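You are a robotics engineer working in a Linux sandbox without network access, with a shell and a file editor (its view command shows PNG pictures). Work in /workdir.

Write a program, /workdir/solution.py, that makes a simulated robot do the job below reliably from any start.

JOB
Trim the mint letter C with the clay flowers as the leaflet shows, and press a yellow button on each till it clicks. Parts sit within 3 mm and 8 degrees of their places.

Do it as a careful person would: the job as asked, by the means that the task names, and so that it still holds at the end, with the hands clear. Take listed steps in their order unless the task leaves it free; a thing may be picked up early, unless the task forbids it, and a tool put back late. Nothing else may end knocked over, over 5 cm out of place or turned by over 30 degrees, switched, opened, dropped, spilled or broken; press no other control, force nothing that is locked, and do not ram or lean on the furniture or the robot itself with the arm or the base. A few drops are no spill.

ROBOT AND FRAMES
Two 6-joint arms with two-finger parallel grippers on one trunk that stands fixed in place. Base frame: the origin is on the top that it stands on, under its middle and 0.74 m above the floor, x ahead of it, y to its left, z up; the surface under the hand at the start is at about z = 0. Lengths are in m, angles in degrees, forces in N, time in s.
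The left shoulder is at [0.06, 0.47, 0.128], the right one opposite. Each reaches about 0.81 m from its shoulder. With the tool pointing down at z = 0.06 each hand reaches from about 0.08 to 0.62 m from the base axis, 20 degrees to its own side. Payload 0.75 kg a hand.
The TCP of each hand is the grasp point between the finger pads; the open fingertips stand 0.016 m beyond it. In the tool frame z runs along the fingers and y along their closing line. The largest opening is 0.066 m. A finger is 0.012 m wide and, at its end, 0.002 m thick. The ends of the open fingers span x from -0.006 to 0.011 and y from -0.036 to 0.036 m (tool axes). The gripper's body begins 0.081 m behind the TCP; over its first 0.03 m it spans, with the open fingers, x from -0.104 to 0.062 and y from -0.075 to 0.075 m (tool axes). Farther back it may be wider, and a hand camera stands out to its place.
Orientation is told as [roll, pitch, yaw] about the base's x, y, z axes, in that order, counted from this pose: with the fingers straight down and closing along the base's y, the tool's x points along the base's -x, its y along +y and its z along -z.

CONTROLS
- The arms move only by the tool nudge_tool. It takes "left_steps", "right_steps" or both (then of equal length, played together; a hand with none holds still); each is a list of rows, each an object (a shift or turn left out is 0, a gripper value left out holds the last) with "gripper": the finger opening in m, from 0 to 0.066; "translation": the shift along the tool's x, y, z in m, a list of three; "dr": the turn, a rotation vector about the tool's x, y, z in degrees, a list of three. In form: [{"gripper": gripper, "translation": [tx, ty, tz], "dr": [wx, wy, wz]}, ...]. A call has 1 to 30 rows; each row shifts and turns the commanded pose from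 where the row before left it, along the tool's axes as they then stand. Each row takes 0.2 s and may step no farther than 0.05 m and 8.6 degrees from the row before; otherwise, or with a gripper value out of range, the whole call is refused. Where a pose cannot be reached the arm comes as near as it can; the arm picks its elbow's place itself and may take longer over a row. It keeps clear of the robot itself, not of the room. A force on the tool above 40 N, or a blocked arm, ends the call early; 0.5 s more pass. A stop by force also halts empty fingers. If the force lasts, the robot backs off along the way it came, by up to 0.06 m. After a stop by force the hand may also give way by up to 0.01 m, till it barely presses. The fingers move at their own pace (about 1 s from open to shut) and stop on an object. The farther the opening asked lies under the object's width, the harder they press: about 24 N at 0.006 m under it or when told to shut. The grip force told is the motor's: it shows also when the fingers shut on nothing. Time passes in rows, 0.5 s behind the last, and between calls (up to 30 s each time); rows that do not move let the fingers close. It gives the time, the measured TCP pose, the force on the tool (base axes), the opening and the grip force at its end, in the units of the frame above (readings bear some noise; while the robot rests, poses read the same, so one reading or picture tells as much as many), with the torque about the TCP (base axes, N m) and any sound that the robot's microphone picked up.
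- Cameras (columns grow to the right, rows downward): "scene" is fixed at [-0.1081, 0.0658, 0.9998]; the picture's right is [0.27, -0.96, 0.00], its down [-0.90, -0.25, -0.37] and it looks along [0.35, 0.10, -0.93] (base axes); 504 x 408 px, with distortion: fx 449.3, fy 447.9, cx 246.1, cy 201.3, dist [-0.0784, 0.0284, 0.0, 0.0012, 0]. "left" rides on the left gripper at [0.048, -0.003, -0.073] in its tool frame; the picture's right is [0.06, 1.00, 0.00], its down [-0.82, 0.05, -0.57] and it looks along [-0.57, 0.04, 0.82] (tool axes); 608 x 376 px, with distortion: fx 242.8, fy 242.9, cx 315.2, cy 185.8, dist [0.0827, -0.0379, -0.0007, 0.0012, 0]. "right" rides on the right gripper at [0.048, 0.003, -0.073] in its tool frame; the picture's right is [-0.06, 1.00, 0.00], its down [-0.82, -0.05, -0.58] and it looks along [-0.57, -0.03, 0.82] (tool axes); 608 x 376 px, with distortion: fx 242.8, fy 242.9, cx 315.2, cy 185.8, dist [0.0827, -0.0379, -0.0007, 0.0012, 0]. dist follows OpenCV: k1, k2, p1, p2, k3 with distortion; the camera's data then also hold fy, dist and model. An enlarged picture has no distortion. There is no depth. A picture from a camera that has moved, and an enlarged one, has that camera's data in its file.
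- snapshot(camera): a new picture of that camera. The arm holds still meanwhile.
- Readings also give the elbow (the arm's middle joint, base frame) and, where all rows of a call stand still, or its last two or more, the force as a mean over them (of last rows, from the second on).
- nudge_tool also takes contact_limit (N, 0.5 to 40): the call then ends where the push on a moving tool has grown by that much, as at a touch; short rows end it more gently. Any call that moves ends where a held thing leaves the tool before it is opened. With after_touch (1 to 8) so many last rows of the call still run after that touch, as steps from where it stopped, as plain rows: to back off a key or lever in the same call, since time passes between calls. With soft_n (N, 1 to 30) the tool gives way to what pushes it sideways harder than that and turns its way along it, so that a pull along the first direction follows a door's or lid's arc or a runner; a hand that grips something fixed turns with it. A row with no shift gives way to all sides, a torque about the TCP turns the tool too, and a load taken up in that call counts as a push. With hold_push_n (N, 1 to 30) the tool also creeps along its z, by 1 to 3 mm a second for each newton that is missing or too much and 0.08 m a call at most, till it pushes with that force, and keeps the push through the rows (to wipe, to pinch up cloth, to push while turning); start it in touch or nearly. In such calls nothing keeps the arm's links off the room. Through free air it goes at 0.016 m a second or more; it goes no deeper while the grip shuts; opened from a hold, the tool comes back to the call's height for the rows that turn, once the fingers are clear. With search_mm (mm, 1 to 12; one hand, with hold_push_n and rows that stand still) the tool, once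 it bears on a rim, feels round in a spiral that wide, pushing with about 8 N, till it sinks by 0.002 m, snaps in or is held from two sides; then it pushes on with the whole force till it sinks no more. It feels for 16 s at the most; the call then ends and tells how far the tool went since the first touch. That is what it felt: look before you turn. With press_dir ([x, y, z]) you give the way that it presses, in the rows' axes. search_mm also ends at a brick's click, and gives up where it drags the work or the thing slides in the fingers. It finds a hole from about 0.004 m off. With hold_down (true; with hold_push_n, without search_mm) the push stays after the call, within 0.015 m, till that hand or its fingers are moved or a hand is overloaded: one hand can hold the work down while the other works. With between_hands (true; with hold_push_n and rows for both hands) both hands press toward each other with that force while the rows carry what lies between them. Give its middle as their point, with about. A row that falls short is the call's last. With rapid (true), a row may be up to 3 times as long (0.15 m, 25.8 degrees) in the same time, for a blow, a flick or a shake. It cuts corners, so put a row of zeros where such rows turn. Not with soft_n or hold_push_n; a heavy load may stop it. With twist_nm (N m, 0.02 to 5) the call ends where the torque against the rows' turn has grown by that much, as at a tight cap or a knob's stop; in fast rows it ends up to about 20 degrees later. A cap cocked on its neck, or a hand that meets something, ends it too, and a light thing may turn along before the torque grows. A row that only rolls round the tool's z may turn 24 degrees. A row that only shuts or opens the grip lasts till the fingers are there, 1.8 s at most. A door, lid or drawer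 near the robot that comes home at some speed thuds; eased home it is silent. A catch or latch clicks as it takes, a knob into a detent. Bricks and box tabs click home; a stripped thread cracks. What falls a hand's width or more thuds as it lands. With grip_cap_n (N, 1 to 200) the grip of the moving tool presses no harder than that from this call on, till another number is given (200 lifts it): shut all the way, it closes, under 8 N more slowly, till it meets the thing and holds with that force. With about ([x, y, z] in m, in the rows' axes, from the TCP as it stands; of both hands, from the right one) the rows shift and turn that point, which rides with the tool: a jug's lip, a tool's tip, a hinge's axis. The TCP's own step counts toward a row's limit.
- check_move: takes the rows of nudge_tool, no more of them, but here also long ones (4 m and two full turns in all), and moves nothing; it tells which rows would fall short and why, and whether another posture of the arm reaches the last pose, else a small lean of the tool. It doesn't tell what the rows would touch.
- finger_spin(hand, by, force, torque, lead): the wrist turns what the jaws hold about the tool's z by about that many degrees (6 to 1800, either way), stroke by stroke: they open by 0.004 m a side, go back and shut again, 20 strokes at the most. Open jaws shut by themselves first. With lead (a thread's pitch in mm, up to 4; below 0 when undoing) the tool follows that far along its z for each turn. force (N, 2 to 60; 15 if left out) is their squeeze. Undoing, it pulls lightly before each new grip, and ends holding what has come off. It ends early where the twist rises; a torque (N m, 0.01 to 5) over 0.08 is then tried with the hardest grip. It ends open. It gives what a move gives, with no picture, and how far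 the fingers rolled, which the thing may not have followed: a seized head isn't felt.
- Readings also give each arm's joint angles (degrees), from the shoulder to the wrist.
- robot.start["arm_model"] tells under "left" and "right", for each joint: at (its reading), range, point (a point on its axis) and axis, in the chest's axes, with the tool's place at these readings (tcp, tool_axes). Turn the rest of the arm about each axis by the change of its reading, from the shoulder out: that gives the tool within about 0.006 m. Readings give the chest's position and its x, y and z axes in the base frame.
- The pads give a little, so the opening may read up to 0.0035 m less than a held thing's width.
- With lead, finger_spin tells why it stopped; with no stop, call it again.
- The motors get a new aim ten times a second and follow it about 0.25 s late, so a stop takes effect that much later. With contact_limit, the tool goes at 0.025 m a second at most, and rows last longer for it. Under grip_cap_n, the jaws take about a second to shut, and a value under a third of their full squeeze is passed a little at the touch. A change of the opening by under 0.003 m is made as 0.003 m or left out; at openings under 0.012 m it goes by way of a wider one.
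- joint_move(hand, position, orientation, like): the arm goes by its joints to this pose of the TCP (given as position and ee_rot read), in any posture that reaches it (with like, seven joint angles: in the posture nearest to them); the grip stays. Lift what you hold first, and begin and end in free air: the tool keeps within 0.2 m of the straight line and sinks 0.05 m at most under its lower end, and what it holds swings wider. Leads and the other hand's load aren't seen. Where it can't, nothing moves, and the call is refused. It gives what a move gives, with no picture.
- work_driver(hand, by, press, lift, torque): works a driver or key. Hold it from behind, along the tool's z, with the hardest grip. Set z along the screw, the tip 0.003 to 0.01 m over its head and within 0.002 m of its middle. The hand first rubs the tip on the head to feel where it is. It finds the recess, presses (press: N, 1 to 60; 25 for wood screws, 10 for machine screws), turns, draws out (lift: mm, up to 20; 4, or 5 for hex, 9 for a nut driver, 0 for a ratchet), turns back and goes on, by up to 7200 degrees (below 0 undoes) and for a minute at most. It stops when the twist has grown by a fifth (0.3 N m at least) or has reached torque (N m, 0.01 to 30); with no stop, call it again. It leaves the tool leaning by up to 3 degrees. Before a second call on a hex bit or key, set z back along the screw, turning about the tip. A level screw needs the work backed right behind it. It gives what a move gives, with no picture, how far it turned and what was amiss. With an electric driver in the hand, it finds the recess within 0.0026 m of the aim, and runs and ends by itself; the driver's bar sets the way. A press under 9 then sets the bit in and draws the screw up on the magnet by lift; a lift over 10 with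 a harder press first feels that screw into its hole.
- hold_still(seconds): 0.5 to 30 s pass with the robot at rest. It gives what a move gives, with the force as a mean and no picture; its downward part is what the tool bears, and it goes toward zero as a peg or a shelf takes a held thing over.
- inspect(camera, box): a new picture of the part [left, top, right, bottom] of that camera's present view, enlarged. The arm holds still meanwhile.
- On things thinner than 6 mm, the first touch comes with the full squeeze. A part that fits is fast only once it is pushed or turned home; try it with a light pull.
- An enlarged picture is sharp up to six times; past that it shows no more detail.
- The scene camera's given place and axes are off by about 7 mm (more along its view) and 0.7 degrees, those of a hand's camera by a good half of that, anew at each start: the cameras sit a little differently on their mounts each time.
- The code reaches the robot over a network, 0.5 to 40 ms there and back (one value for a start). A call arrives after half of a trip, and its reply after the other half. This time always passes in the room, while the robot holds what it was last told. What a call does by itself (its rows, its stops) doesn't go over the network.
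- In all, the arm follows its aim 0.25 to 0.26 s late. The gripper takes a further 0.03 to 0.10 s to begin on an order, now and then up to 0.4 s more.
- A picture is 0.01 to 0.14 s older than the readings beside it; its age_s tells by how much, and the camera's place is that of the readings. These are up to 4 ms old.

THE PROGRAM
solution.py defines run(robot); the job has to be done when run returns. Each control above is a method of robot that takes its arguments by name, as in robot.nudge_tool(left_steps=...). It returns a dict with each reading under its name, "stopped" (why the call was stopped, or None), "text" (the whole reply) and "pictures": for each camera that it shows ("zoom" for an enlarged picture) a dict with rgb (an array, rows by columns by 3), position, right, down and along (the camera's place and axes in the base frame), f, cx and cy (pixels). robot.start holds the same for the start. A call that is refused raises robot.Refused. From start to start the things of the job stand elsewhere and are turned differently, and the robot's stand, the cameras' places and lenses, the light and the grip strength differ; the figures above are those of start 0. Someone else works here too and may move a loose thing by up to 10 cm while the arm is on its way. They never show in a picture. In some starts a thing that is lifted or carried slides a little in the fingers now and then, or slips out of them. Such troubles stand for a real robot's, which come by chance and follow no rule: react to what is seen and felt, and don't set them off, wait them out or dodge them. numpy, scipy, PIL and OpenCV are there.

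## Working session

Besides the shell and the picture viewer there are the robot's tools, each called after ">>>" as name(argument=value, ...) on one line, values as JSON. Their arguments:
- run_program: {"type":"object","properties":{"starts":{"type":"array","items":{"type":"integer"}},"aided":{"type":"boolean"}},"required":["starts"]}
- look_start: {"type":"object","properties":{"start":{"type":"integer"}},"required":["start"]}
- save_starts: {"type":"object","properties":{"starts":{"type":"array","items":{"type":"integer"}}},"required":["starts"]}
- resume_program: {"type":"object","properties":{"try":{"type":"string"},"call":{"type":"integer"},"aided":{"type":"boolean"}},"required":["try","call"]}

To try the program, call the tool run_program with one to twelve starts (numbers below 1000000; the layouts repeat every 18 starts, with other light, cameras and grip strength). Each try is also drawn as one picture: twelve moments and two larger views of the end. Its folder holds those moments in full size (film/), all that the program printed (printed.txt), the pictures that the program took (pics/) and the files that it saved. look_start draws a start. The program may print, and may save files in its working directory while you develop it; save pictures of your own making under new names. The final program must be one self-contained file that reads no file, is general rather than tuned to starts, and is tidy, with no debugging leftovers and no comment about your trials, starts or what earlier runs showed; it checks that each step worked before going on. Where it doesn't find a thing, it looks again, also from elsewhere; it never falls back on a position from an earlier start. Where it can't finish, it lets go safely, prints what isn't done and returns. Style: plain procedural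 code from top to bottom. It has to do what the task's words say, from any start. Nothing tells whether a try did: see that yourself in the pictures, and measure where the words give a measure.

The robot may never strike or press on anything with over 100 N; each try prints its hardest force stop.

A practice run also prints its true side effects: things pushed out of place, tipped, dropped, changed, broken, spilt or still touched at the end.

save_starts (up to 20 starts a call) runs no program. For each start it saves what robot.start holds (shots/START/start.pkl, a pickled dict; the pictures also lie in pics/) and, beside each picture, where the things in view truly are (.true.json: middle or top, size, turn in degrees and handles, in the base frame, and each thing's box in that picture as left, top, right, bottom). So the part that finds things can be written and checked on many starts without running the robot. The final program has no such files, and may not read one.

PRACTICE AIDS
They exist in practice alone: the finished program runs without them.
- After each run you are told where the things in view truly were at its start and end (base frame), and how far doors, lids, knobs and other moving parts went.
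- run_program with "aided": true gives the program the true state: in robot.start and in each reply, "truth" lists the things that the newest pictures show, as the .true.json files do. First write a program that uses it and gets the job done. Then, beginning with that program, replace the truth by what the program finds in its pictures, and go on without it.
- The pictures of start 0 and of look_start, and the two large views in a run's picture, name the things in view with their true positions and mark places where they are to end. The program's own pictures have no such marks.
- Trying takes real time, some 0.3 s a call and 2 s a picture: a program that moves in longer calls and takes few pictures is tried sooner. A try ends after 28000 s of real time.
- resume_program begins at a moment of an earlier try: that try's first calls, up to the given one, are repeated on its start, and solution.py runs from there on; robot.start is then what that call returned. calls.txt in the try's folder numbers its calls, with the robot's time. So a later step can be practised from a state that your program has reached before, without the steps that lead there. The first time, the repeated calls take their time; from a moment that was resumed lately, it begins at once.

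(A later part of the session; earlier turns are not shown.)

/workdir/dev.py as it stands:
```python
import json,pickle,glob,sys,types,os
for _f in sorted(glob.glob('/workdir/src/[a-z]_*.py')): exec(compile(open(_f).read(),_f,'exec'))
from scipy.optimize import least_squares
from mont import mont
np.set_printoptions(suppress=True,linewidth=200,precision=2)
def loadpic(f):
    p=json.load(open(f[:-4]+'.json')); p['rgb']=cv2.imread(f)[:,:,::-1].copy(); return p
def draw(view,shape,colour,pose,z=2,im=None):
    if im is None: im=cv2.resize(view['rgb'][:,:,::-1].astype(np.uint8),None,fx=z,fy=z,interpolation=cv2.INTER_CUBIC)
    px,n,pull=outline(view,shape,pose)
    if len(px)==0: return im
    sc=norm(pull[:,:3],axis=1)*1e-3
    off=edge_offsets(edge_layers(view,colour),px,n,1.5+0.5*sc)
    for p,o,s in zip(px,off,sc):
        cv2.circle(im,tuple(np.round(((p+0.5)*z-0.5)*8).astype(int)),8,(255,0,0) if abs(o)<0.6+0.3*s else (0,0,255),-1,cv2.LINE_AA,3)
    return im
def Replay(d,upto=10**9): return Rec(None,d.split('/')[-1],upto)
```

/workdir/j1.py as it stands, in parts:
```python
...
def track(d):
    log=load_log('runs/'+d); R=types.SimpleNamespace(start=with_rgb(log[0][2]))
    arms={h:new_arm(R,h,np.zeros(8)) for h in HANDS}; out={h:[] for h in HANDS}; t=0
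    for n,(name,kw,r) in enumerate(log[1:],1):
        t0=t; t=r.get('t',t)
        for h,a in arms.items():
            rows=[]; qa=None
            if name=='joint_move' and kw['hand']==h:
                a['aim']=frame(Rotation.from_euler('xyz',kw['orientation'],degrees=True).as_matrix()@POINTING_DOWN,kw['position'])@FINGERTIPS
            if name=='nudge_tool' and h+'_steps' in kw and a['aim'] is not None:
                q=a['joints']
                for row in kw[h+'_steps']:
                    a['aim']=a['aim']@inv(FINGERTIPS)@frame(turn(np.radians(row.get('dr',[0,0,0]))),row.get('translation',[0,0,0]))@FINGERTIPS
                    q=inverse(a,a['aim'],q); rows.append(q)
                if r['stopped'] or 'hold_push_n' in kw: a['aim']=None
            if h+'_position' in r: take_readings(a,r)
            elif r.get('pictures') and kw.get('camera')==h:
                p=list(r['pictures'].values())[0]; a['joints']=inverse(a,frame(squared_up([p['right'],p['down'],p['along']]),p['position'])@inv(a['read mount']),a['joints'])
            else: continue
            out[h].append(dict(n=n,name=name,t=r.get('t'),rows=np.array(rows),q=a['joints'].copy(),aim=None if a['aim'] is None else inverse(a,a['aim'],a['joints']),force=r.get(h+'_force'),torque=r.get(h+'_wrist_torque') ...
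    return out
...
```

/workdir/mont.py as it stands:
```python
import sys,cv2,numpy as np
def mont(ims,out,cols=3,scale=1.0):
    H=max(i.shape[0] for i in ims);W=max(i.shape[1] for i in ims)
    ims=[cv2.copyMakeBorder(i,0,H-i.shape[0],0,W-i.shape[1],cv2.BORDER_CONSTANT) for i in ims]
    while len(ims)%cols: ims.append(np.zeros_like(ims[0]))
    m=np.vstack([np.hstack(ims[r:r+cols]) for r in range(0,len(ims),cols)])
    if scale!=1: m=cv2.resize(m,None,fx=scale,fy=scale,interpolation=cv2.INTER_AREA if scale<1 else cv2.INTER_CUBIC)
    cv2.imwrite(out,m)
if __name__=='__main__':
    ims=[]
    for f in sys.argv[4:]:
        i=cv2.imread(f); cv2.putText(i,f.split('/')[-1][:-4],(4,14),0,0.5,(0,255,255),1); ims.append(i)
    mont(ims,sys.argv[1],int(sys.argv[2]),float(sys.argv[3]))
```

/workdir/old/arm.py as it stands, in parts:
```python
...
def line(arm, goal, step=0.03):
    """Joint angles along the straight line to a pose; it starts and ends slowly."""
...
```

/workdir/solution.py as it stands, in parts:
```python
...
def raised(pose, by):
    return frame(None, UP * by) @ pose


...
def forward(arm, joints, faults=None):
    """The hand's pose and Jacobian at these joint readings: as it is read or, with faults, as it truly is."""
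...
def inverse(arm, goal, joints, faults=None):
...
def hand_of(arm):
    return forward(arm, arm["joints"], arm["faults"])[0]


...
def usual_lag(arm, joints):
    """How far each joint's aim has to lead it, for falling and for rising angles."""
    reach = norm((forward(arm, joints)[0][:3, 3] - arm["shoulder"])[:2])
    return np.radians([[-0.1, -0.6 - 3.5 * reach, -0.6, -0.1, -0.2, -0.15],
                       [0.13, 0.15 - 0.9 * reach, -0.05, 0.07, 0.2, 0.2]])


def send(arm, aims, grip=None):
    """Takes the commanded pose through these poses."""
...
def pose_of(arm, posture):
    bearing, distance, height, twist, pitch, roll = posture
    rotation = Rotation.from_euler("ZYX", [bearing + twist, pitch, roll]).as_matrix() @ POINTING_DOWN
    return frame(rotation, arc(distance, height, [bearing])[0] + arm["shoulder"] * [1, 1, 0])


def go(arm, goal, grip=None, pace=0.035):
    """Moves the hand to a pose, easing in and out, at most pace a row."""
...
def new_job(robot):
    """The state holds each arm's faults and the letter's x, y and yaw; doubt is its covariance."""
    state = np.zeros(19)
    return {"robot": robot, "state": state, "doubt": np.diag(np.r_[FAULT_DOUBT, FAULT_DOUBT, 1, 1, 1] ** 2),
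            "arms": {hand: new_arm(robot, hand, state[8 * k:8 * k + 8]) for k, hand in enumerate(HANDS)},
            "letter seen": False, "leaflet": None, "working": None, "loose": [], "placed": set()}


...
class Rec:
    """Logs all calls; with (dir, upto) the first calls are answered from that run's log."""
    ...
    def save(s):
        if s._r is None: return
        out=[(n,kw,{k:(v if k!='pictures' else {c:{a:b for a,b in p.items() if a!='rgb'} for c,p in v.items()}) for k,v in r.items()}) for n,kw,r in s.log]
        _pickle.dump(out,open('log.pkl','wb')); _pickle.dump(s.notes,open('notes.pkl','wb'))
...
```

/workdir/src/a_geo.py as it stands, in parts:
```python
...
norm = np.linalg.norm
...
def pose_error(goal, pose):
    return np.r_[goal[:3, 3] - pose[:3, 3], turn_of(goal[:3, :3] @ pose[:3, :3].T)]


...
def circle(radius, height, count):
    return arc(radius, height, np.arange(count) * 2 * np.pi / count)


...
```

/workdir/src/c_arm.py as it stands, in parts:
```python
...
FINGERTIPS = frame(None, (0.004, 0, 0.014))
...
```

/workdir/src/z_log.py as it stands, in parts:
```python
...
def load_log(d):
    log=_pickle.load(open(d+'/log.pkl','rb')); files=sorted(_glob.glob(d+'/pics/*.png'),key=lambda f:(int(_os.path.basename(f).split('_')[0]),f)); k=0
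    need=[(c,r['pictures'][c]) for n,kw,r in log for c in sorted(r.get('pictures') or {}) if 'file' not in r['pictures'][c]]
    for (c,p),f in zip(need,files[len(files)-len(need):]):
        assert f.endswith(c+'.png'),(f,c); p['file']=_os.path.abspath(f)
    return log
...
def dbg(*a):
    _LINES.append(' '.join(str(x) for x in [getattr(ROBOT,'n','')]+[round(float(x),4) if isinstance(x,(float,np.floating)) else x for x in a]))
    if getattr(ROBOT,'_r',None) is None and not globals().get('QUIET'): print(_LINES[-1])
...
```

View /workdir/v/a.png

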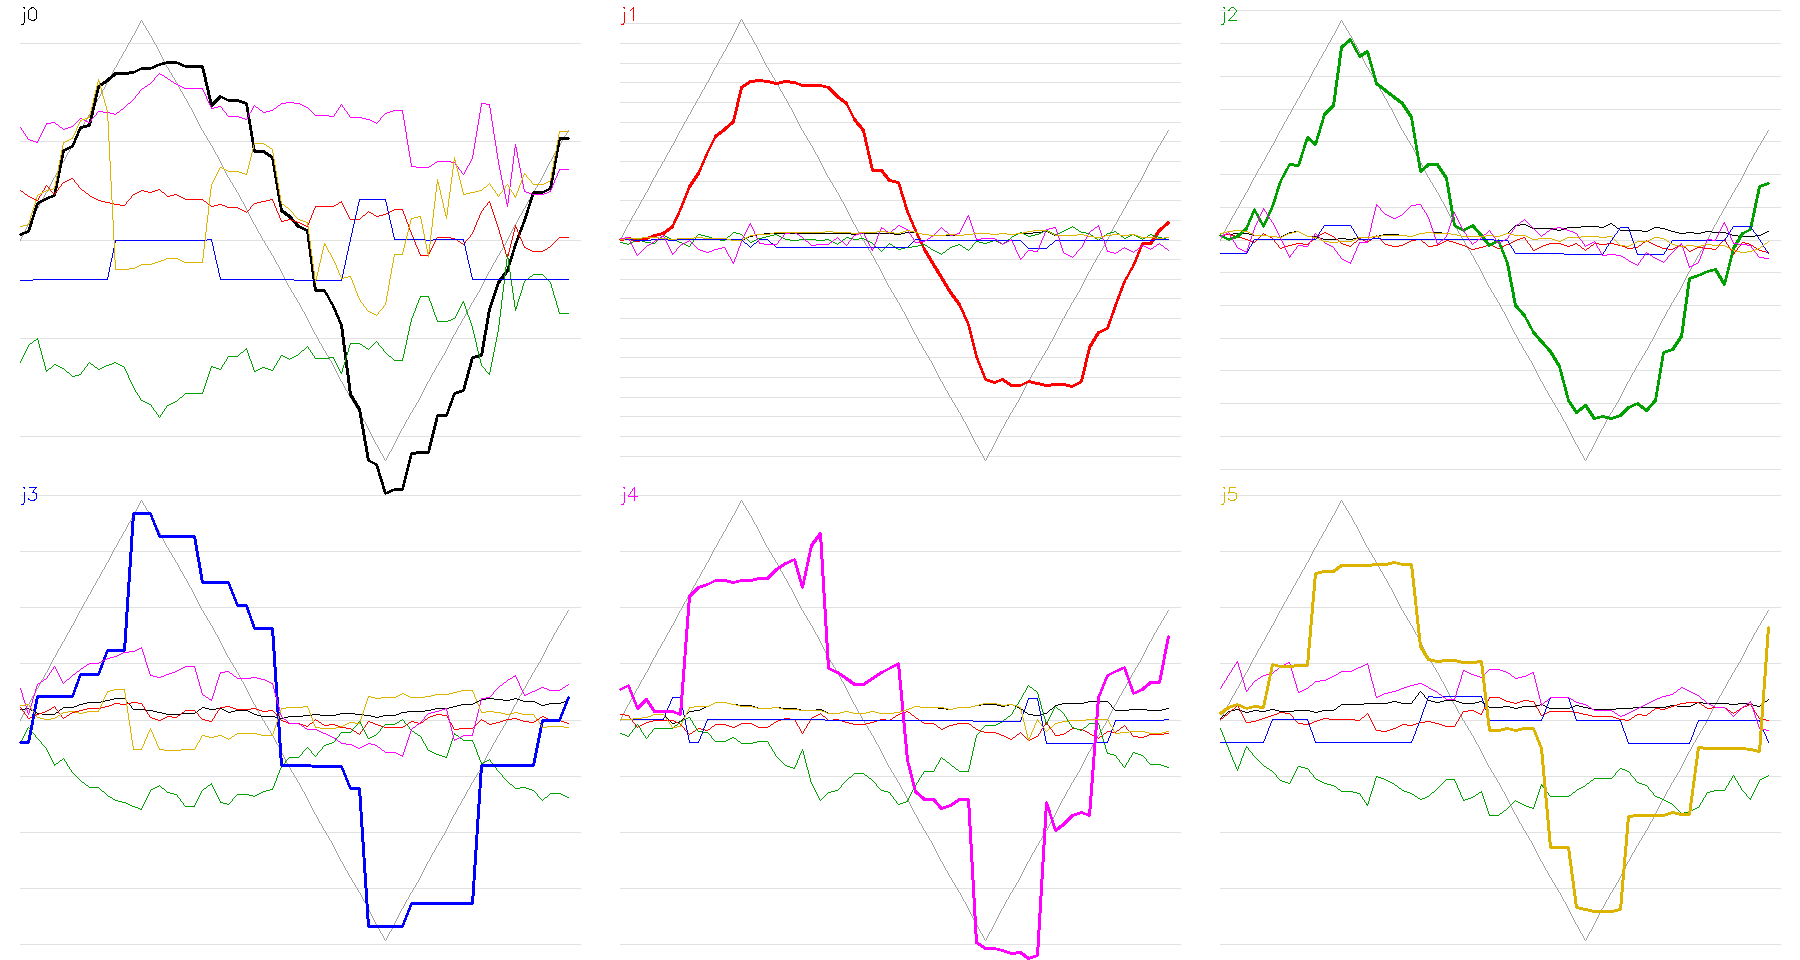

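```bash
cd /workdir && grep -v "short\|fit " runs/014_start0/dbg.txt | grep -B2 -A3 " press " | cut -c1-130; grep -n "blocked" runs/014_start0/dbg.txt | cut -c1-100; grep PLAN runs/014_start0/dbg.txt
```

```text
600 held 0.94 34 [ 0.03  0.03 -0.06] [0.13 0.06 0.02] 0.0152
601 offset [-0.14  0.36  8.24] [-1.6  -0.38  0.01]
602 press 3 None None [5.9, -7.9, 1.8]
603 held 0.94 34 [ 0.08  0.02 -0.3 ] [-0.24  0.46 -0.01] 0.0152
604 offset [ 3.28 -4.52  7.01] [-3.49 -1.57  0.05]
604 MISHAP the button did not click
--
699 held 0.88 30 [ 0.02  0.01 -0.07] [ 0.12  0.17 -0.06] 0.0152
700 offset [-0.22 -0.11  9.68] [ 0.13 -0.05  0.  ]
701 press 3 None None [3.9, -6.7, 2.4]
702 held 0.89 33 [ 0.17 -0.02 -1.6 ] [-3.98  5.18 -0.85] 0.0152
703 offset [ 3.18 -4.77  7.44] [-6.54 -5.05  0.29]
703 MISHAP the button did not click
--
744 held 0.92 34 [-0.01  0.    0.03] [ 0.1  -0.02  0.25] 0.0152
745 offset [-0.05  0.13  6.59] [ 0.48 -1.2  -0.  ]
746 press 3 None None [2.1, -1.1, 8.2]
747 held 0.86 30 [0.1  0.03 0.19] [ 0.67 -1.94  0.39] 0.0152
748 offset [-0.45  0.69 -0.59] [ 2.27 -0.8  -0.01]
749 press 6 None None [2.8, -2.7, 10.5]
750 held 0.89 34 [-0.15  0.01 -0.11] [-0.31  3.35 -1.1 ] 0.0152
751 offset [-0.29  0.59 -1.29] [-1.07 -0.94  0.01]
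752 press 10 snap None [-2.0, 3.4, 15.2]
757 sits (3, 'button', 'yellow') 1.0 50 [ 0.13 -0.69  0.27] [-0.3   1.57 -1.09]
757 PLAN (2, 'button', 'yellow') [472.  34.   0.] left -24.0 None
760 round [('button', 'yellow', [473.0, 38.0, 0.0])]
--
786 held 1.0 38 [ 0.02 -0.01 -0.  ] [-0.21 -0.16  0.12] 0.0152
787 offset [0.11 0.25 7.82] [ 0.31 -0.07  0.  ]
788 press 3 None None [-0.2, 2.2, 8.1]
789 held 1.0 38 [-0.11 -0.    0.06] [0.07 0.22 0.09] 0.0152
790 offset [ 1.77 -0.82  0.6 ] [ 0.02 -0.19 -0.  ]
790 MISHAP the button did not click
--
819 held 1.0 38 [ 0.   -0.01 -0.  ] [-0.12 -0.03  0.09] 0.0152
820 offset [-0.04 -0.13  7.48] [-0.64  0.11  0.  ]
821 press 3 None None [-0.1, -1.3, 8.0]
822 held 1.0 38 [-0.1   0.    0.04] [0.11 0.28 0.06] 0.0152
823 offset [ 1.5  -0.87  0.7 ] [-0.71  0.17  0.  ]
823 MISHAP the button did not click
--
878 held 1.0 33 [ 0.    0.01 -0.04] [-0.    0.19 -0.18] 0.0152
879 offset [-0.11  0.26  8.22] [-0.81 -1.44 -0.  ]
880 press 3 snap None [0.9, 1.6, 7.2]
885 sits (2, 'button', 'yellow') 1.0 50 [0.22 0.52 0.63] [ 0.2   0.92 -2.88]
885 PLAN (4, 'button', 'yellow') [188. -23.   0.] left -8.0 None
888 round [('button', 'yellow', [190.0, -20.0, 0.0])]
--
941 held 1.0 35 [ 0.03  0.02 -0.2 ] [-0.2   0.96 -0.22] 0.0152
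942 offset [-0.39 -0.04  9.27] [-0.96 -0.27 -0.  ]
943 press 3 None None [5.9, -6.8, 3.2]
944 held 0.97 34 [ 0.03  0.03 -0.24] [-0.45  1.49 -0.07] 0.0152
945 offset [ 2.32 -4.7   7.87] [-2.02 -2.59 -0.04]
945 MISHAP the button did not click
--
980 held 1.0 35 [-0.02 -0.01  0.05] [ 0.03 -0.2  -0.03] 0.0152
981 offset [0.07 0.27 9.42] [-1.51 -1.06 -0.01]
982 press 3 None None [2.4, -4.1, 8.1]
983 held 1.0 36 [ 0.02  0.04 -0.14] [-0.12  0.64  0.16] 0.0152
984 offset [-0.09 -0.47  0.38] [-1.77 -1.79 -0.03]
985 press 6 snap None [0.2, 1.6, 10.8]
990 sits (4, 'button', 'yellow') 1.0 52 [ 0.21 -0.18 -0.41] [2.54 0.33 3.58]
990 PLAN (1, 'button', 'yellow') [283. -54.   0.] left -24.0 None
993 round [('button', 'yellow', [281.0, -55.0, 0.0])]
503:413 MISHAP the left arm was stopped: stopped in row 25 (left hand): the arm was blocked (arm nea
37 PLAN (4, 'large', 'pink') [  66. -199.    0.] right 24.0 None
150 PLAN (4, 'large', 'pink') [190. -30.   0.] left -8.0 None
243 PLAN (2, 'large', 'purple') [168.  58.   0.] left 8.0 None
280 PLAN (0, 'large', 'white') [ 275. -235.    0.] right -32.0 None
284 PLAN (0, 'large', 'white') [342. 101.  32.] left -24.0 None
305 PLAN (0, 'large', 'white') [ 280. -232.    0.] right 32.0 None
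349 PLAN (5, 'small', 'purple') [179. 374.   0.] left 16.0 None
408 PLAN (3, 'small', 'white') [ 301. -125.    0.] right -32.0 None
411 PLAN (3, 'small', 'white') [-117.  387.    0.] left 0.0 None
441 PLAN (3, 'small', 'white') [ 297. -135.    0.] right -32.0 None
481 PLAN (1, 'small', 'pink') [414. 267.   0.] left -16.0 None
571 PLAN (3, 'button', 'yellow') [421. 393.   0.] left 0.0 None
657 PLAN (3, 'button', 'yellow') [326. 161.   0.] left 8.0 None
757 PLAN (2, 'button', 'yellow') [472.  34.   0.] left -24.0 None
831 PLAN (2, 'button', 'yellow') [170.  70.   0.] left 8.0 None
885 PLAN (4, 'button', 'yellow') [188. -23.   0.] left -8.0 None
990 PLAN (1, 'button', 'yellow') [283. -54.   0.] left -24.0 None
```

```bash
cd /workdir && awk '$1>=784 && $1<=824' runs/014_start0/dbg.txt | grep -v short | cut -c1-110 | grep -v held | head -40; cat > pic.py <<'EOF'
import sys,pickle,glob,os,cv2
exec(open('/workdir/dev.py').read())
d=sys.argv[1]; log=load_log('runs/'+d); ims=[]
for a in sys.argv[4:]:
    lo,hi=(a.split('-')*2)[:2]
    for n in range(int(lo),int(hi)+1):
        for c,p in (log[n][2].get('pictures') or {}).items():
            i=cv2.imread(p['file']); cv2.putText(i,f'{n} {c}',(4,20),0,0.7,(0,255,255),2); ims.append(i)
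mont(ims,'v/a.png',int(sys.argv[2]),float(sys.argv[3]))
EOF
python3 pic.py 014_start0 4 0.75 786-790 600-604 700-703 944
```

```text
784 fit letter 1.0 42 1.8
784 offset [-0.44  1.27  9.43] [ 0.76  0.23 -0.  ]
787 fit letter 1.0 44 0.7
787 offset [0.11 0.25 7.82] [ 0.31 -0.07  0.  ]
788 press 3 None None [-0.2, 2.2, 8.1]
790 fit letter 1.0 40 2.5
790 offset [ 1.77 -0.82  0.6 ] [ 0.02 -0.19 -0.  ]
790 MISHAP the button did not click
796 fit letter 1.0 42 0.6
796 offset [ 0.25 -0.57 30.5 ] [-0.26 -0.44 -0.  ]
799 fit letter 1.0 39 0.8
799 offset [ 0.94 -0.08 15.46] [-0.08 -0.14 -0.  ]
802 fit letter 1.0 44 0.4
802 offset [-0.16  0.48  8.42] [-0.19 -0.1  -0.  ]
805 fit letter 1.0 44 0.8
805 offset [-0.62  0.58  6.14] [-0.03  0.13  0.  ]
808 fit letter 1.0 42 0.3
808 offset [1.03 0.7  9.27] [-0.07  0.15  0.  ]
811 fit letter 1.0 42 0.9
811 offset [ 1.21 -1.6  10.04] [-0.76  0.12  0.  ]
814 fit letter 1.0 42 2.9
814 offset [-0.11  0.8   8.41] [-0.16  0.25  0.  ]
817 fit letter 1.0 44 0.1
817 offset [-0.36 -0.31  7.65] [-0.56  0.29  0.  ]
820 fit letter 1.0 44 0.0
820 offset [-0.04 -0.13  7.48] [-0.64  0.11  0.  ]
821 press 3 None None [-0.1, -1.3, 8.0]
823 fit letter 1.0 41 0.3
823 offset [ 1.5  -0.87  0.7 ] [-0.71  0.17  0.  ]
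823 MISHAP the button did not click
```

View /workdir/v/a.png

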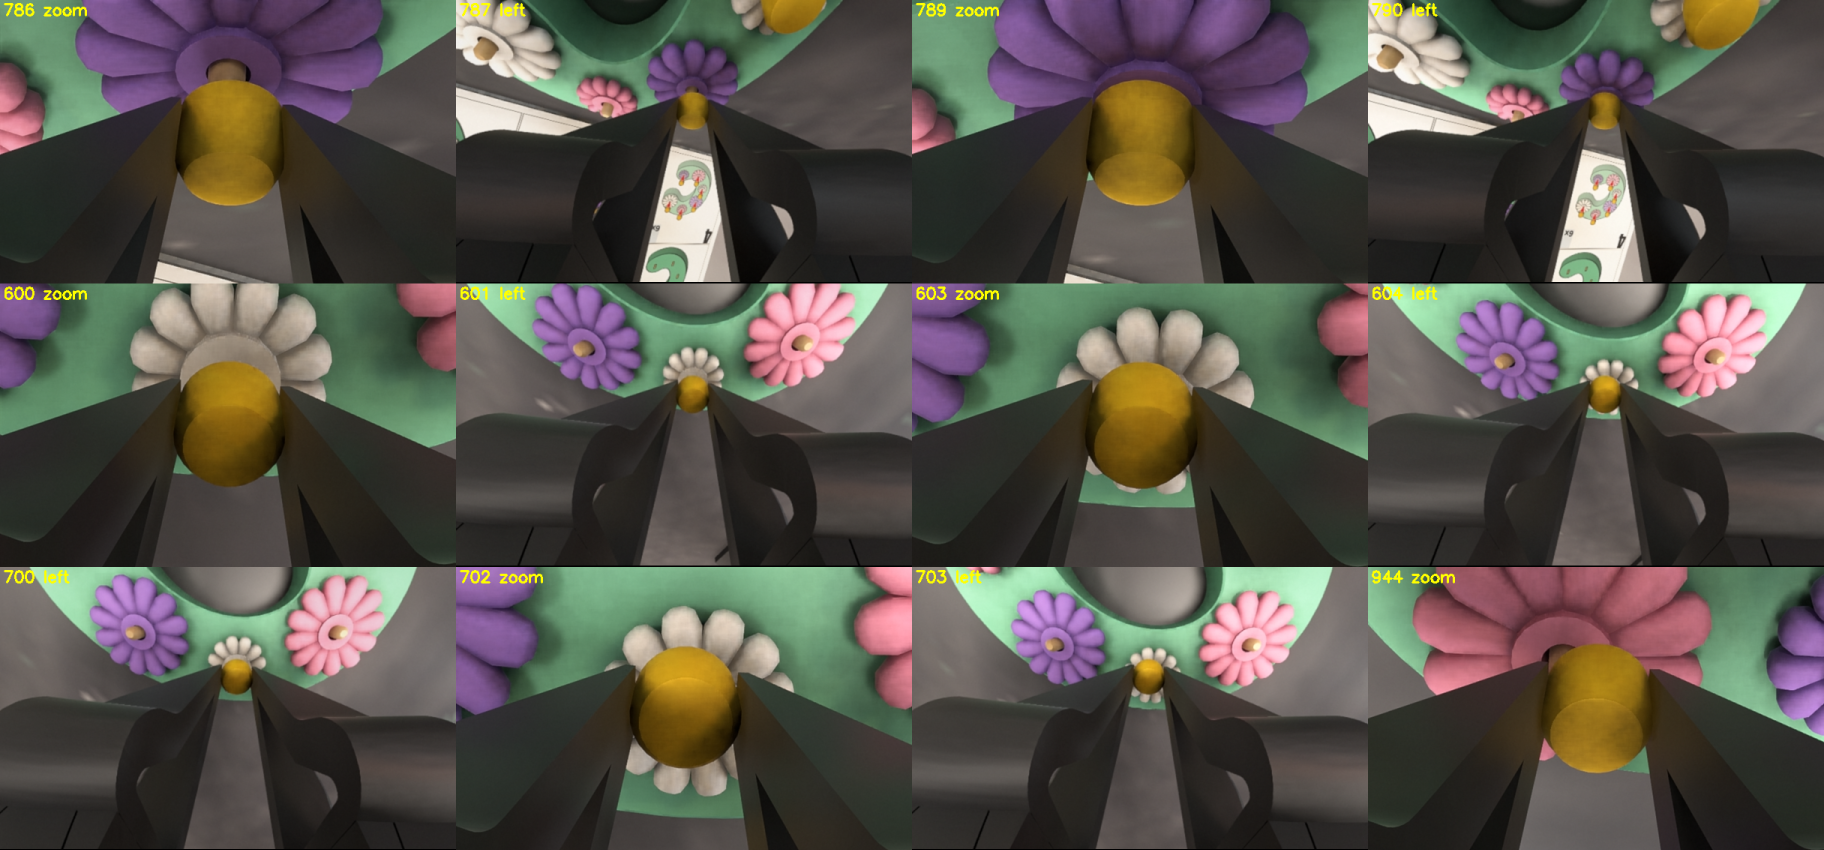

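```bash
cd /workdir && cat > q.py <<'EOF'
exec(open('dev.py').read())
O=pickle.load(open('runs/015_start3/stair.pkl','rb'))
im=np.full((2*400,3*600,3),255,np.uint8)
for j in range(6):
    E=[o for o in O if o[0]==j]; P,J=E[0][5]
    D=np.array([np.linalg.solve(J,pose_error(o[3],P)) for o in E]); lead=np.degrees(np.array([o[2]-o[4] for o in E])-D)[:,j]
    tau=np.array([-(J.T@np.r_[o[7],np.array(o[8])+np.cross(-P[:3,:3]@FINGERTIPS[:3,3],o[7])])[j] for o in E])
    x0,y0=600*(j%3)+300,400*(j//3)+200; sx=280/np.abs(lead).max(); sy=180/np.abs(tau).max()
    cv2.line(im,(x0-290,y0),(x0+290,y0),(200,200,200)); cv2.line(im,(x0,y0-190),(x0,y0+190),(200,200,200))
    pts=np.c_[x0+sx*lead,y0-sy*tau].astype(np.int32); cv2.polylines(im,[pts],False,(220,180,180))
    for p in pts: cv2.circle(im,tuple(p),3,(0,0,255),-1)
    cv2.putText(im,f'j{j} x{np.abs(lead).max():.2f} deg y{np.abs(tau).max():.2f} Nm',(x0-290,y0-180),0,0.6,(0,0,0))
    print(j,np.polyfit(np.radians(lead),tau,1))
cv2.imwrite('v/a.png',im)
EOF
python3 q.py
```

```text
0 [77.14  0.02]
1 [42.48  0.77]
2 [500.86   1.79]
3 [19.73 -0.  ]
4 [97.59 -0.34]
5 [ 4.2 -0. ]
```

View /workdir/v/a.png

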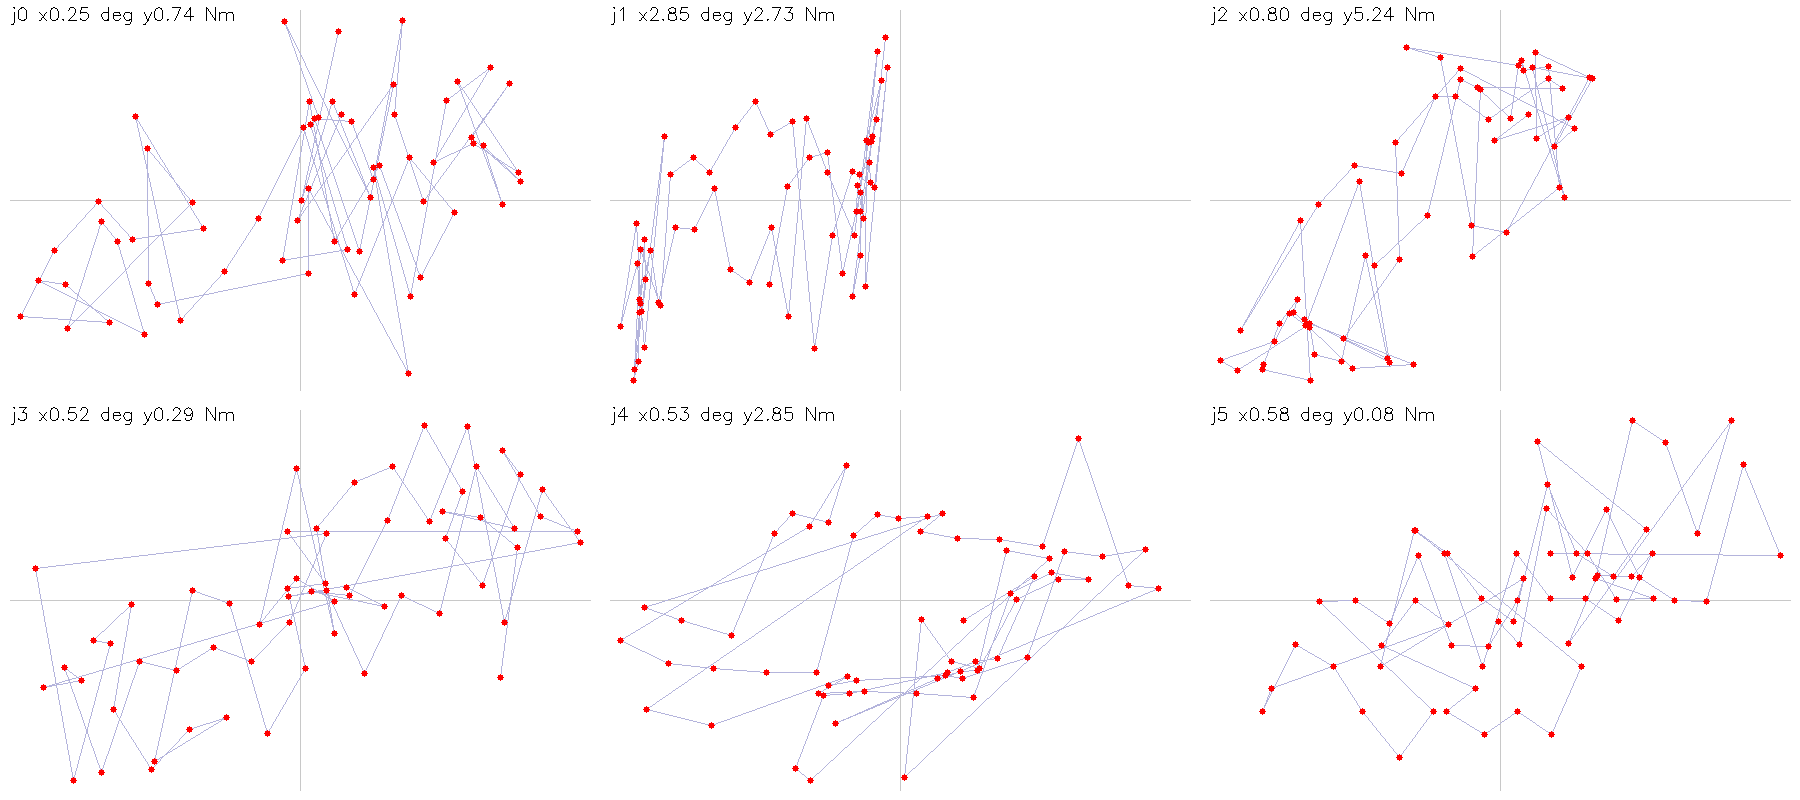

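```bash
cd /workdir && cat > t5.py <<'EOF'

def run(robot):
    global ROBOT
    ROBOT=robot=Rec(robot); rng=np.random.default_rng(1)
    job=new_job(robot); arm=job['arms']['right']
    go(arm,pose_of(arm,[0.2,0.4,0.15,0,0,0])); go(arm,pose_of(arm,[0.2,0.5,0.08,0,0,0]))
    out=[]
    for j,B,hold in ((0,0.3,1),(0,0.6,1),(0,0.6,2),(2,0.7,1),(2,0.7,2),(2,1.3,2),(2,-1.3,2),(4,1.2,2),(4,2,2),(3,1.2,2),(1,1.0,2)):
        q=arm['joints'].copy(); mid=q+usual_lag(arm,q).mean(0); mid[2]+=0.003
        for k in range(12):
            a=mid.copy(); a[j]+=np.radians(rng.uniform(-.3,.3))+(0.02 if j==1 else 0); b=a.copy(); b[j]-=np.radians(B+(2.4 if j==1 else 0))
            r=send(arm,[forward(arm,x)[0] for x in [b]*hold+[a]])
            out.append((j,B,hold,a-q,arm['read pose'].copy(),forward(arm,q)))
    _pickle.dump(out,open('land.pkl','wb'))
    out=[]
    for tw,lean in ((0,-0.4),(1.5,-0.4),(0,0.3)):
        go(arm,pose_of(arm,[0.0,0.45,0.06,tw,lean,0]),0.01); go(arm,pose_of(arm,[0.0,0.45,0.01,tw,lean,0]))
        q=arm['joints'].copy(); J=forward(arm,q)[1]; base=inverse(arm,arm['aim'],q)
        try:
          for F in (4,8,12,16,20,24,28):
            a=base+J[2]*-F/np.array([80,80,80,25,25,25])
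            r=send(arm,[forward(arm,a)[0]]*4)
            out.append((tw,lean,F,a-arm['joints'],arm['read pose'].copy(),forward(arm,arm['joints'])[1],r['right_mean force'],r['right_force'],r['right_wrist_torque']))
        except RuntimeError as e: print(e)
        go(arm,raised(hand_of(arm),0.06))
    _pickle.dump(out,open('push.pkl','wb')); robot.save()
EOF
cat src/*.py t5.py > solution.py
```

```text
(no output)
```

>>> run_program(starts=[3], aided=true)

```text
start 3: the program ran to its end; ended at 178 s after 155 calls; force stops 3, the hardest at 45 N; side effects: none; picture: runs/016_start3/film.png
truly, at the start (base frame, m): pegged cee letter middle [0.311, -0.026, 0.024], turned -91.0 degrees; large clay flower middle [0.471, -0.159, 0.005], turned -23.0 degrees; small clay flower middle [0.121, -0.002, 0.005], turned 21.0 degrees; large clay flower middle [0.195, 0.101, 0.005], turned -4.0 degrees; small clay flower middle [0.437, -0.259, 0.005], turned -59.0 degrees; large clay flower middle [0.194, -0.304, 0.005], turned -134.0 degrees; small clay flower middle [0.347, 0.252, 0.005], turned -17.0 degrees; flower button middle [0.28, 0.083, 0.007], turned -96.0 degrees; flower button middle [0.402, 0.191, 0.007], turned -177.0 degrees; flower button middle [0.256, -0.139, 0.007], turned 71.0 degrees; flower button middle [0.203, -0.161, 0.007], turned -170.0 degrees; flower button middle [0.324, -0.305, 0.007], turned -98.0 degrees; flower button middle [0.291, -0.241, 0.007], turned -137.0 degrees; leaflet middle [0.613, 0.134, 0.133], turned -90.0 degrees
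truly, at the end (base frame, m): pegged cee letter middle [0.311, -0.026, 0.024], turned -91.0 degrees; large clay flower middle [0.471, -0.159, 0.005], turned -23.0 degrees; small clay flower middle [0.121, -0.002, 0.005], turned 21.0 degrees; large clay flower middle [0.195, 0.101, 0.005], turned -4.0 degrees; small clay flower middle [0.437, -0.259, 0.005], turned -59.0 degrees; large clay flower middle [0.194, -0.304, 0.005], turned -134.0 degrees; small clay flower middle [0.347, 0.252, 0.005], turned -17.0 degrees; flower button middle [0.28, 0.083, 0.007], turned -96.0 degrees; flower button middle [0.402, 0.191, 0.007], turned -177.0 degrees; flower button middle [0.256, -0.139, 0.007], turned 71.0 degrees; flower button middle [0.203, -0.161, 0.007], turned -170.0 degrees; flower button middle [0.324, -0.305, 0.007], turned -98.0 degrees; flower button middle [0.291, -0.241, 0.007], turned -137.0 degrees; leaflet middle [0.613, 0.134, 0.133], turned -90.0 degrees
the right arm was stopped: stopped in row 2 (right hand): the force on the tool passed its limit at 40 N (the readings are from after the stop); the commanded pose is now the measured one
the right arm was stopped: stopped in row 2 (right hand): the force on the tool passed its limit at 45 N (the readings are from after the stop); the commanded pose is now the measured one
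the right arm was stopped: stopped in row 3 (right hand): the force on the tool passed its limit at 41 N (the readings are from after the stop); the commanded pose is now the measured one
```

```bash
cd /workdir && cat > q.py <<'EOF'
exec(open('dev.py').read())
O=pickle.load(open('runs/016_start3/land.pkl','rb'))
for key in dict.fromkeys(o[:3] for o in O):
    E=[o for o in O if o[:3]==key]; j=key[0]; P,J=E[0][5]
    d=np.array([pose_error(o[4],P)[:3] for o in E]); c=J[:3,j]; a=np.array([o[3][j] for o in E])
    e=d-np.outer(a,c); e-=np.median(e,0)
    print(key,'lead',round(np.degrees(np.median(a-d@c/(c@c))),2),'err mm',np.round(e@c/norm(c)*1e3,1),'rms',e.std(0)*1e3)
for o in pickle.load(open('runs/016_start3/push.pkl','rb')):
    P=o[4]; tau=-(o[5].T@np.r_[o[7],np.array(o[8])+np.cross(-P[:3,:3]@FINGERTIPS[:3,3],o[7])])
    print(o[:3],P[:3,3]*1e3,np.array(o[6]),'lead',np.degrees(o[3])[1:5],'tau',tau[1:5])
EOF
python3 q.py
```

```text
(0, 0.3, 1) lead 0.09 err mm [ 0.2 -0.7  1.2 -0.   0.3 -0.5 -0.5  0.4 -0.5  0.8 -1.   0.2] rms [0.49 0.59 0.12]
(0, 0.6, 1) lead 0.15 err mm [ 0.3  0.3 -0.5 -0.5 -0.7 -0.   0.  -0.3  0.1  0.1  0.1  1. ] rms [0.34 0.41 0.09]
(0, 0.6, 2) lead 0.08 err mm [ 0.   0.2  0.3  0.5 -0.   0.   0.  -1.1 -0.4 -0.  -1.2 -0.7] rms [0.3  0.5  0.29]
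(2, 0.7, 1) lead 0.18 err mm [ 1.3 -0.8 -0.3  1.3 -0.8 -1.5  0.   1.2 -0.4  0.5  0.7 -0.2] rms [0.6  0.19 0.72]
(2, 0.7, 2) lead 0.06 err mm [ 2.1 -0.6 -0.  -0.2  1.1 -0.1  0.4  0.3 -0.1 -0.2 -0.4  1. ] rms [0.47 0.27 0.65]
(2, 1.3, 2) lead 0.17 err mm [ 0.   0.5  0.3  2.8  1.7 -0.3  2.3 -0.9 -0.4 -2.9 -2.5 -0.8] rms [0.89 0.31 1.42]
(2, -1.3, 2) lead -0.84 err mm [ 0.7 -0.4 -2.   0.1 -1.1  1.3  0.1  0.1  0.9  0.3 -3.3 -3.7] rms [0.72 0.31 1.46]
(4, 1.2, 2) lead 0.46 err mm [ 0.2  0.1 -1.1 -0.5  0.7  1.5 -0.2  0.2 -0.3  0.9 -0.6 -0.1] rms [0.7  0.13 0.23]
(4, 2, 2) lead 0.36 err mm [-1.2 -1.1 -0.5 -0.6  1.   0.3  0.4  0.6  0.8 -0.3 -1.2  0.4] rms [0.76 0.17 0.3 ]
(3, 1.2, 2) lead 0.13 err mm [-0.1  0.2  0.   0.   0.1 -0.4  0.   0.6 -0.4  0.3 -0.2 -0.1] rms [0.23 0.26 0.45]
(1, 1.0, 2) lead -0.58 err mm [-1.4  0.  -0.1 -0.  -1.1 -0.5  0.4 -1.5 -1.7  0.3  1.6  2.6] rms [0.93 0.21 1.18]
(0, -0.4, 4) [ 506.29 -468.98    3.33] [ 9.92 -0.47 12.44] lead [ 0.41  0.31 -0.29  1.14] tau [7.05 7.49 0.03 2.48]
(0, -0.4, 8) [ 506.29 -468.89    3.23] [ 8.55 -0.92 17.39] lead [ 1.69  1.19 -0.21  1.88] tau [9.23 8.84 0.07 3.34]
(0, -0.4, 12) [ 506.29 -468.84    3.03] [17.12 -0.57 27.81] lead [2.95 2.07 0.03 2.64] tau [14.82 15.62  0.08  5.56]
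(1.5, -0.4, 4) [ 506.03 -471.02    2.84] [ 4.51 -0.97  6.7 ] lead [ 0.64  0.5  -0.33 -0.17] tau [ 4.06  3.41 -0.63  0.4 ]
(1.5, -0.4, 8) [ 505.83 -471.02    2.54] [ 6.01 -0.06 17.13] lead [ 1.9   1.19 -0.94 -0.36] tau [ 9.04  6.99 -1.54  0.86]
(1.5, -0.4, 12) [ 505.85 -470.92    2.44] [16.04 -2.54 31.68] lead [ 3.18  1.88 -1.57 -0.52] tau [15.99 13.35 -2.48  2.14]
(0, 0.3, 4) [ 508.55 -470.23    3.96] [ 3.29  0.16 10.97] lead [ 1.2   0.75  0.15 -0.39] tau [ 6.06  3.64  0.25 -0.38]
(0, 0.3, 8) [ 508.55 -470.33    3.66] [ 8.81  0.53 26.37] lead [ 2.47  1.35  0.15 -0.95] tau [13.39  8.89  0.02 -0.03]
```

```bash
cd /workdir && cat > q.py <<'EOF'
import re,numpy as np
np.set_printoptions(suppress=True,linewidth=200,precision=2)
for d in ('014_start0','014_start3'):
    cur=None
    for l in open(f'runs/{d}/dbg.txt').read().split('\n')+['0 PLAN']:
        if ' PLAN' in l:
            if cur and H: H=np.array(H); print(cur,'z',zs,'first',H[0],'next3',H[1:4,:3].sum(0),H[1:4,3:].sum(0))
            cur=re.sub(r'\[.*?\]','',l)[:50]; H=[]; zs=None
        elif ' held ' in l: H.append([float(x) for x in ' '.join(re.findall(r'\[(.*?)\]',l)).split()])
        elif ' pick ' in l: zs=[float(x.split()[2]) for x in re.findall(r'\[(.*?)\]',l)]
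EOF
python3 q.py
```

```text
37 PLAN (4, 'large', 'pink')  right 24.0 None z [0.61, 0.45] first [-0.04  0.62  0.17 -0.23 -0.03  0.19] next3 [ 0.15 -0.04  0.03] [-0.52  0.04 -0.02]
150 PLAN (4, 'large', 'pink')  left -8.0 None z [-0.1, 0.1] first [-0.14  0.11  0.4   0.4  -0.31  0.02] next3 [ 0.    0.04 -0.11] [-0.09 -0.17  0.  ]
243 PLAN (2, 'large', 'purple')  left 8.0 None z [0.17, 0.54] first [ 0.15 -0.16  0.3   0.29  0.02  0.11] next3 [ 0.05  0.05 -0.08] [ 0.08 -0.3  -0.01]
305 PLAN (0, 'large', 'white')  right 32.0 None z [0.37, -0.17] first [-0.02 -0.27  0.46 -0.15 -0.02  0.3 ] next3 [ 0.14  0.01 -0.14] [-0.18 -0.17  0.07]
349 PLAN (5, 'small', 'purple')  left 16.0 None z [0.76, 0.34] first [-0.34  0.95  0.26  0.38 -0.53  0.17] next3 [ 0.12  0.09 -0.01] [0.33 0.08 0.01]
441 PLAN (3, 'small', 'white')  right -32.0 None z [-0.1, 0.76] first [ 0.12  0.74  0.71  0.15 -1.92  0.06] next3 [ 0.54  0.18 -0.41] [ 0.14 -0.18 -0.37]
481 PLAN (1, 'small', 'pink')  left -16.0 None z [0.48, 0.59] first [ 0.34 -0.13  0.59  0.97 -1.91  0.07] next3 [-0.06 -0.02  0.09] [0.02 0.16 0.  ]
571 PLAN (3, 'button', 'yellow')  left 0.0 None z [-0.34, -0.25] first [ 0.34 -0.76  0.93 -1.34  2.99 -0.11] next3 [ 0.16  0.13 -0.19] [ 0.25  0.05 -0.06]
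657 PLAN (3, 'button', 'yellow')  left 8.0 None z [0.12, -0.29] first [ 1.08  0.67 -1.79 -8.83  3.42 -0.21] next3 [-0.06  0.15  0.53] [ 8.81 -0.71  1.36]
757 PLAN (2, 'button', 'yellow')  left -24.0 None z [0.07, -0.01] first [-0.01 -0.32  0.13 -2.22  3.51  0.02] next3 [-0.54  0.02  0.21] [1.7  1.   0.44]
831 PLAN (2, 'button', 'yellow')  left 8.0 None z [0.23, 0.41] first [-0.12 -0.23 -0.04  0.61  0.19  0.04] next3 [ 0.05  0.03 -0.03] [ 0.22 -0.41  0.35]
885 PLAN (4, 'button', 'yellow')  left -8.0 None z [-0.55, -0.07] first [ 0.33 -0.57  0.44 -0.59  3.23 -0.24] next3 [-0.09 -0.01  0.15] [ 0.38 -0.68 -0.32]
990 PLAN (1, 'button', 'yellow')  left -24.0 None z [-0.41, 0.31] first [-0.36 -0.39  0.02 -1.88  3.19 -0.15] next3 [ 0.06 -0.01 -0.1 ] [-0.3  -0.26  0.01]
37 PLAN (4, 'large', 'pink')  right 8.0 None z [0.48, -0.33] first [ 0.4  -0.13  0.18 -0.25  0.03 -0.58] next3 [ 0.15  0.04 -0.07] [ 0.05 -0.07  0.07]
144 PLAN (2, 'large', 'purple')  left 16.0 None z [0.17, 0.46] first [-0.05 -0.89  0.17  0.23 -0.13 -0.25] next3 [ 0.05  0.05 -0.06] [0.11 0.15 0.03]
221 PLAN (0, 'large', 'white')  right 32.0 None z [0.35, -0.04] first [ 0.06 -0.82  0.18 -0.25  0.3   0.17] next3 [ 0.    0.   -0.13] [-0.36  0.18  0.06]
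261 PLAN (5, 'small', 'purple')  left -24.0 None z [0.23, 0.17] first [-0.04 -0.19  0.51  1.36 -1.7  -0.12] next3 [-0.29 -0.08  0.17] [-0.21  0.15 -0.  ]
311 PLAN (3, 'small', 'white')  right -16.0 None z [-0.09, -0.08] first [-0.41 -0.34  0.35  0.66 -1.95  0.1 ] next3 [ 0.13  0.06 -0.19] [ 0.16 -0.16 -0.03]
349 PLAN (1, 'small', 'pink')  right -24.0 None z [-0.36, 0.1] first [ 0.06 -0.12  0.49  0.93 -2.12  0.33] next3 [-0.08 -0.02  0.01] [0.03 0.1  0.03]
412 PLAN (3, 'button', 'yellow')  left 16.0 None z [0.06, 0.97] first [ 0.11  2.16 -0.57  0.74 -0.13 -0.27] next3 [ 0.04  0.01 -0.25] [-0.18  0.19 -1.55]
529 PLAN (3, 'button', 'yellow')  left 16.0 None z [0.59, 0.09] first [ 0.42 -0.93 -1.53  1.24 -3.21  0.97] next3 [-0.16 -0.25 -2.67] [-2.6  17.33  2.24]
646 PLAN (3, 'button', 'yellow')  left 16.0 None z [0.45, -0.61] first [-0.4   0.29 -1.75 -6.99  1.62  0.19] next3 [ 0.12  0.51 -1.44] [13.07  9.72 -0.26]
758 PLAN (3, 'button', 'yellow')  left 16.0 None z [0.57, -0.02] first [ 0.81 -0.57  0.59 -0.01  0.42  0.64] next3 [-0.02 -0.04  0.01] [-0.26 -0.37  1.83]
```

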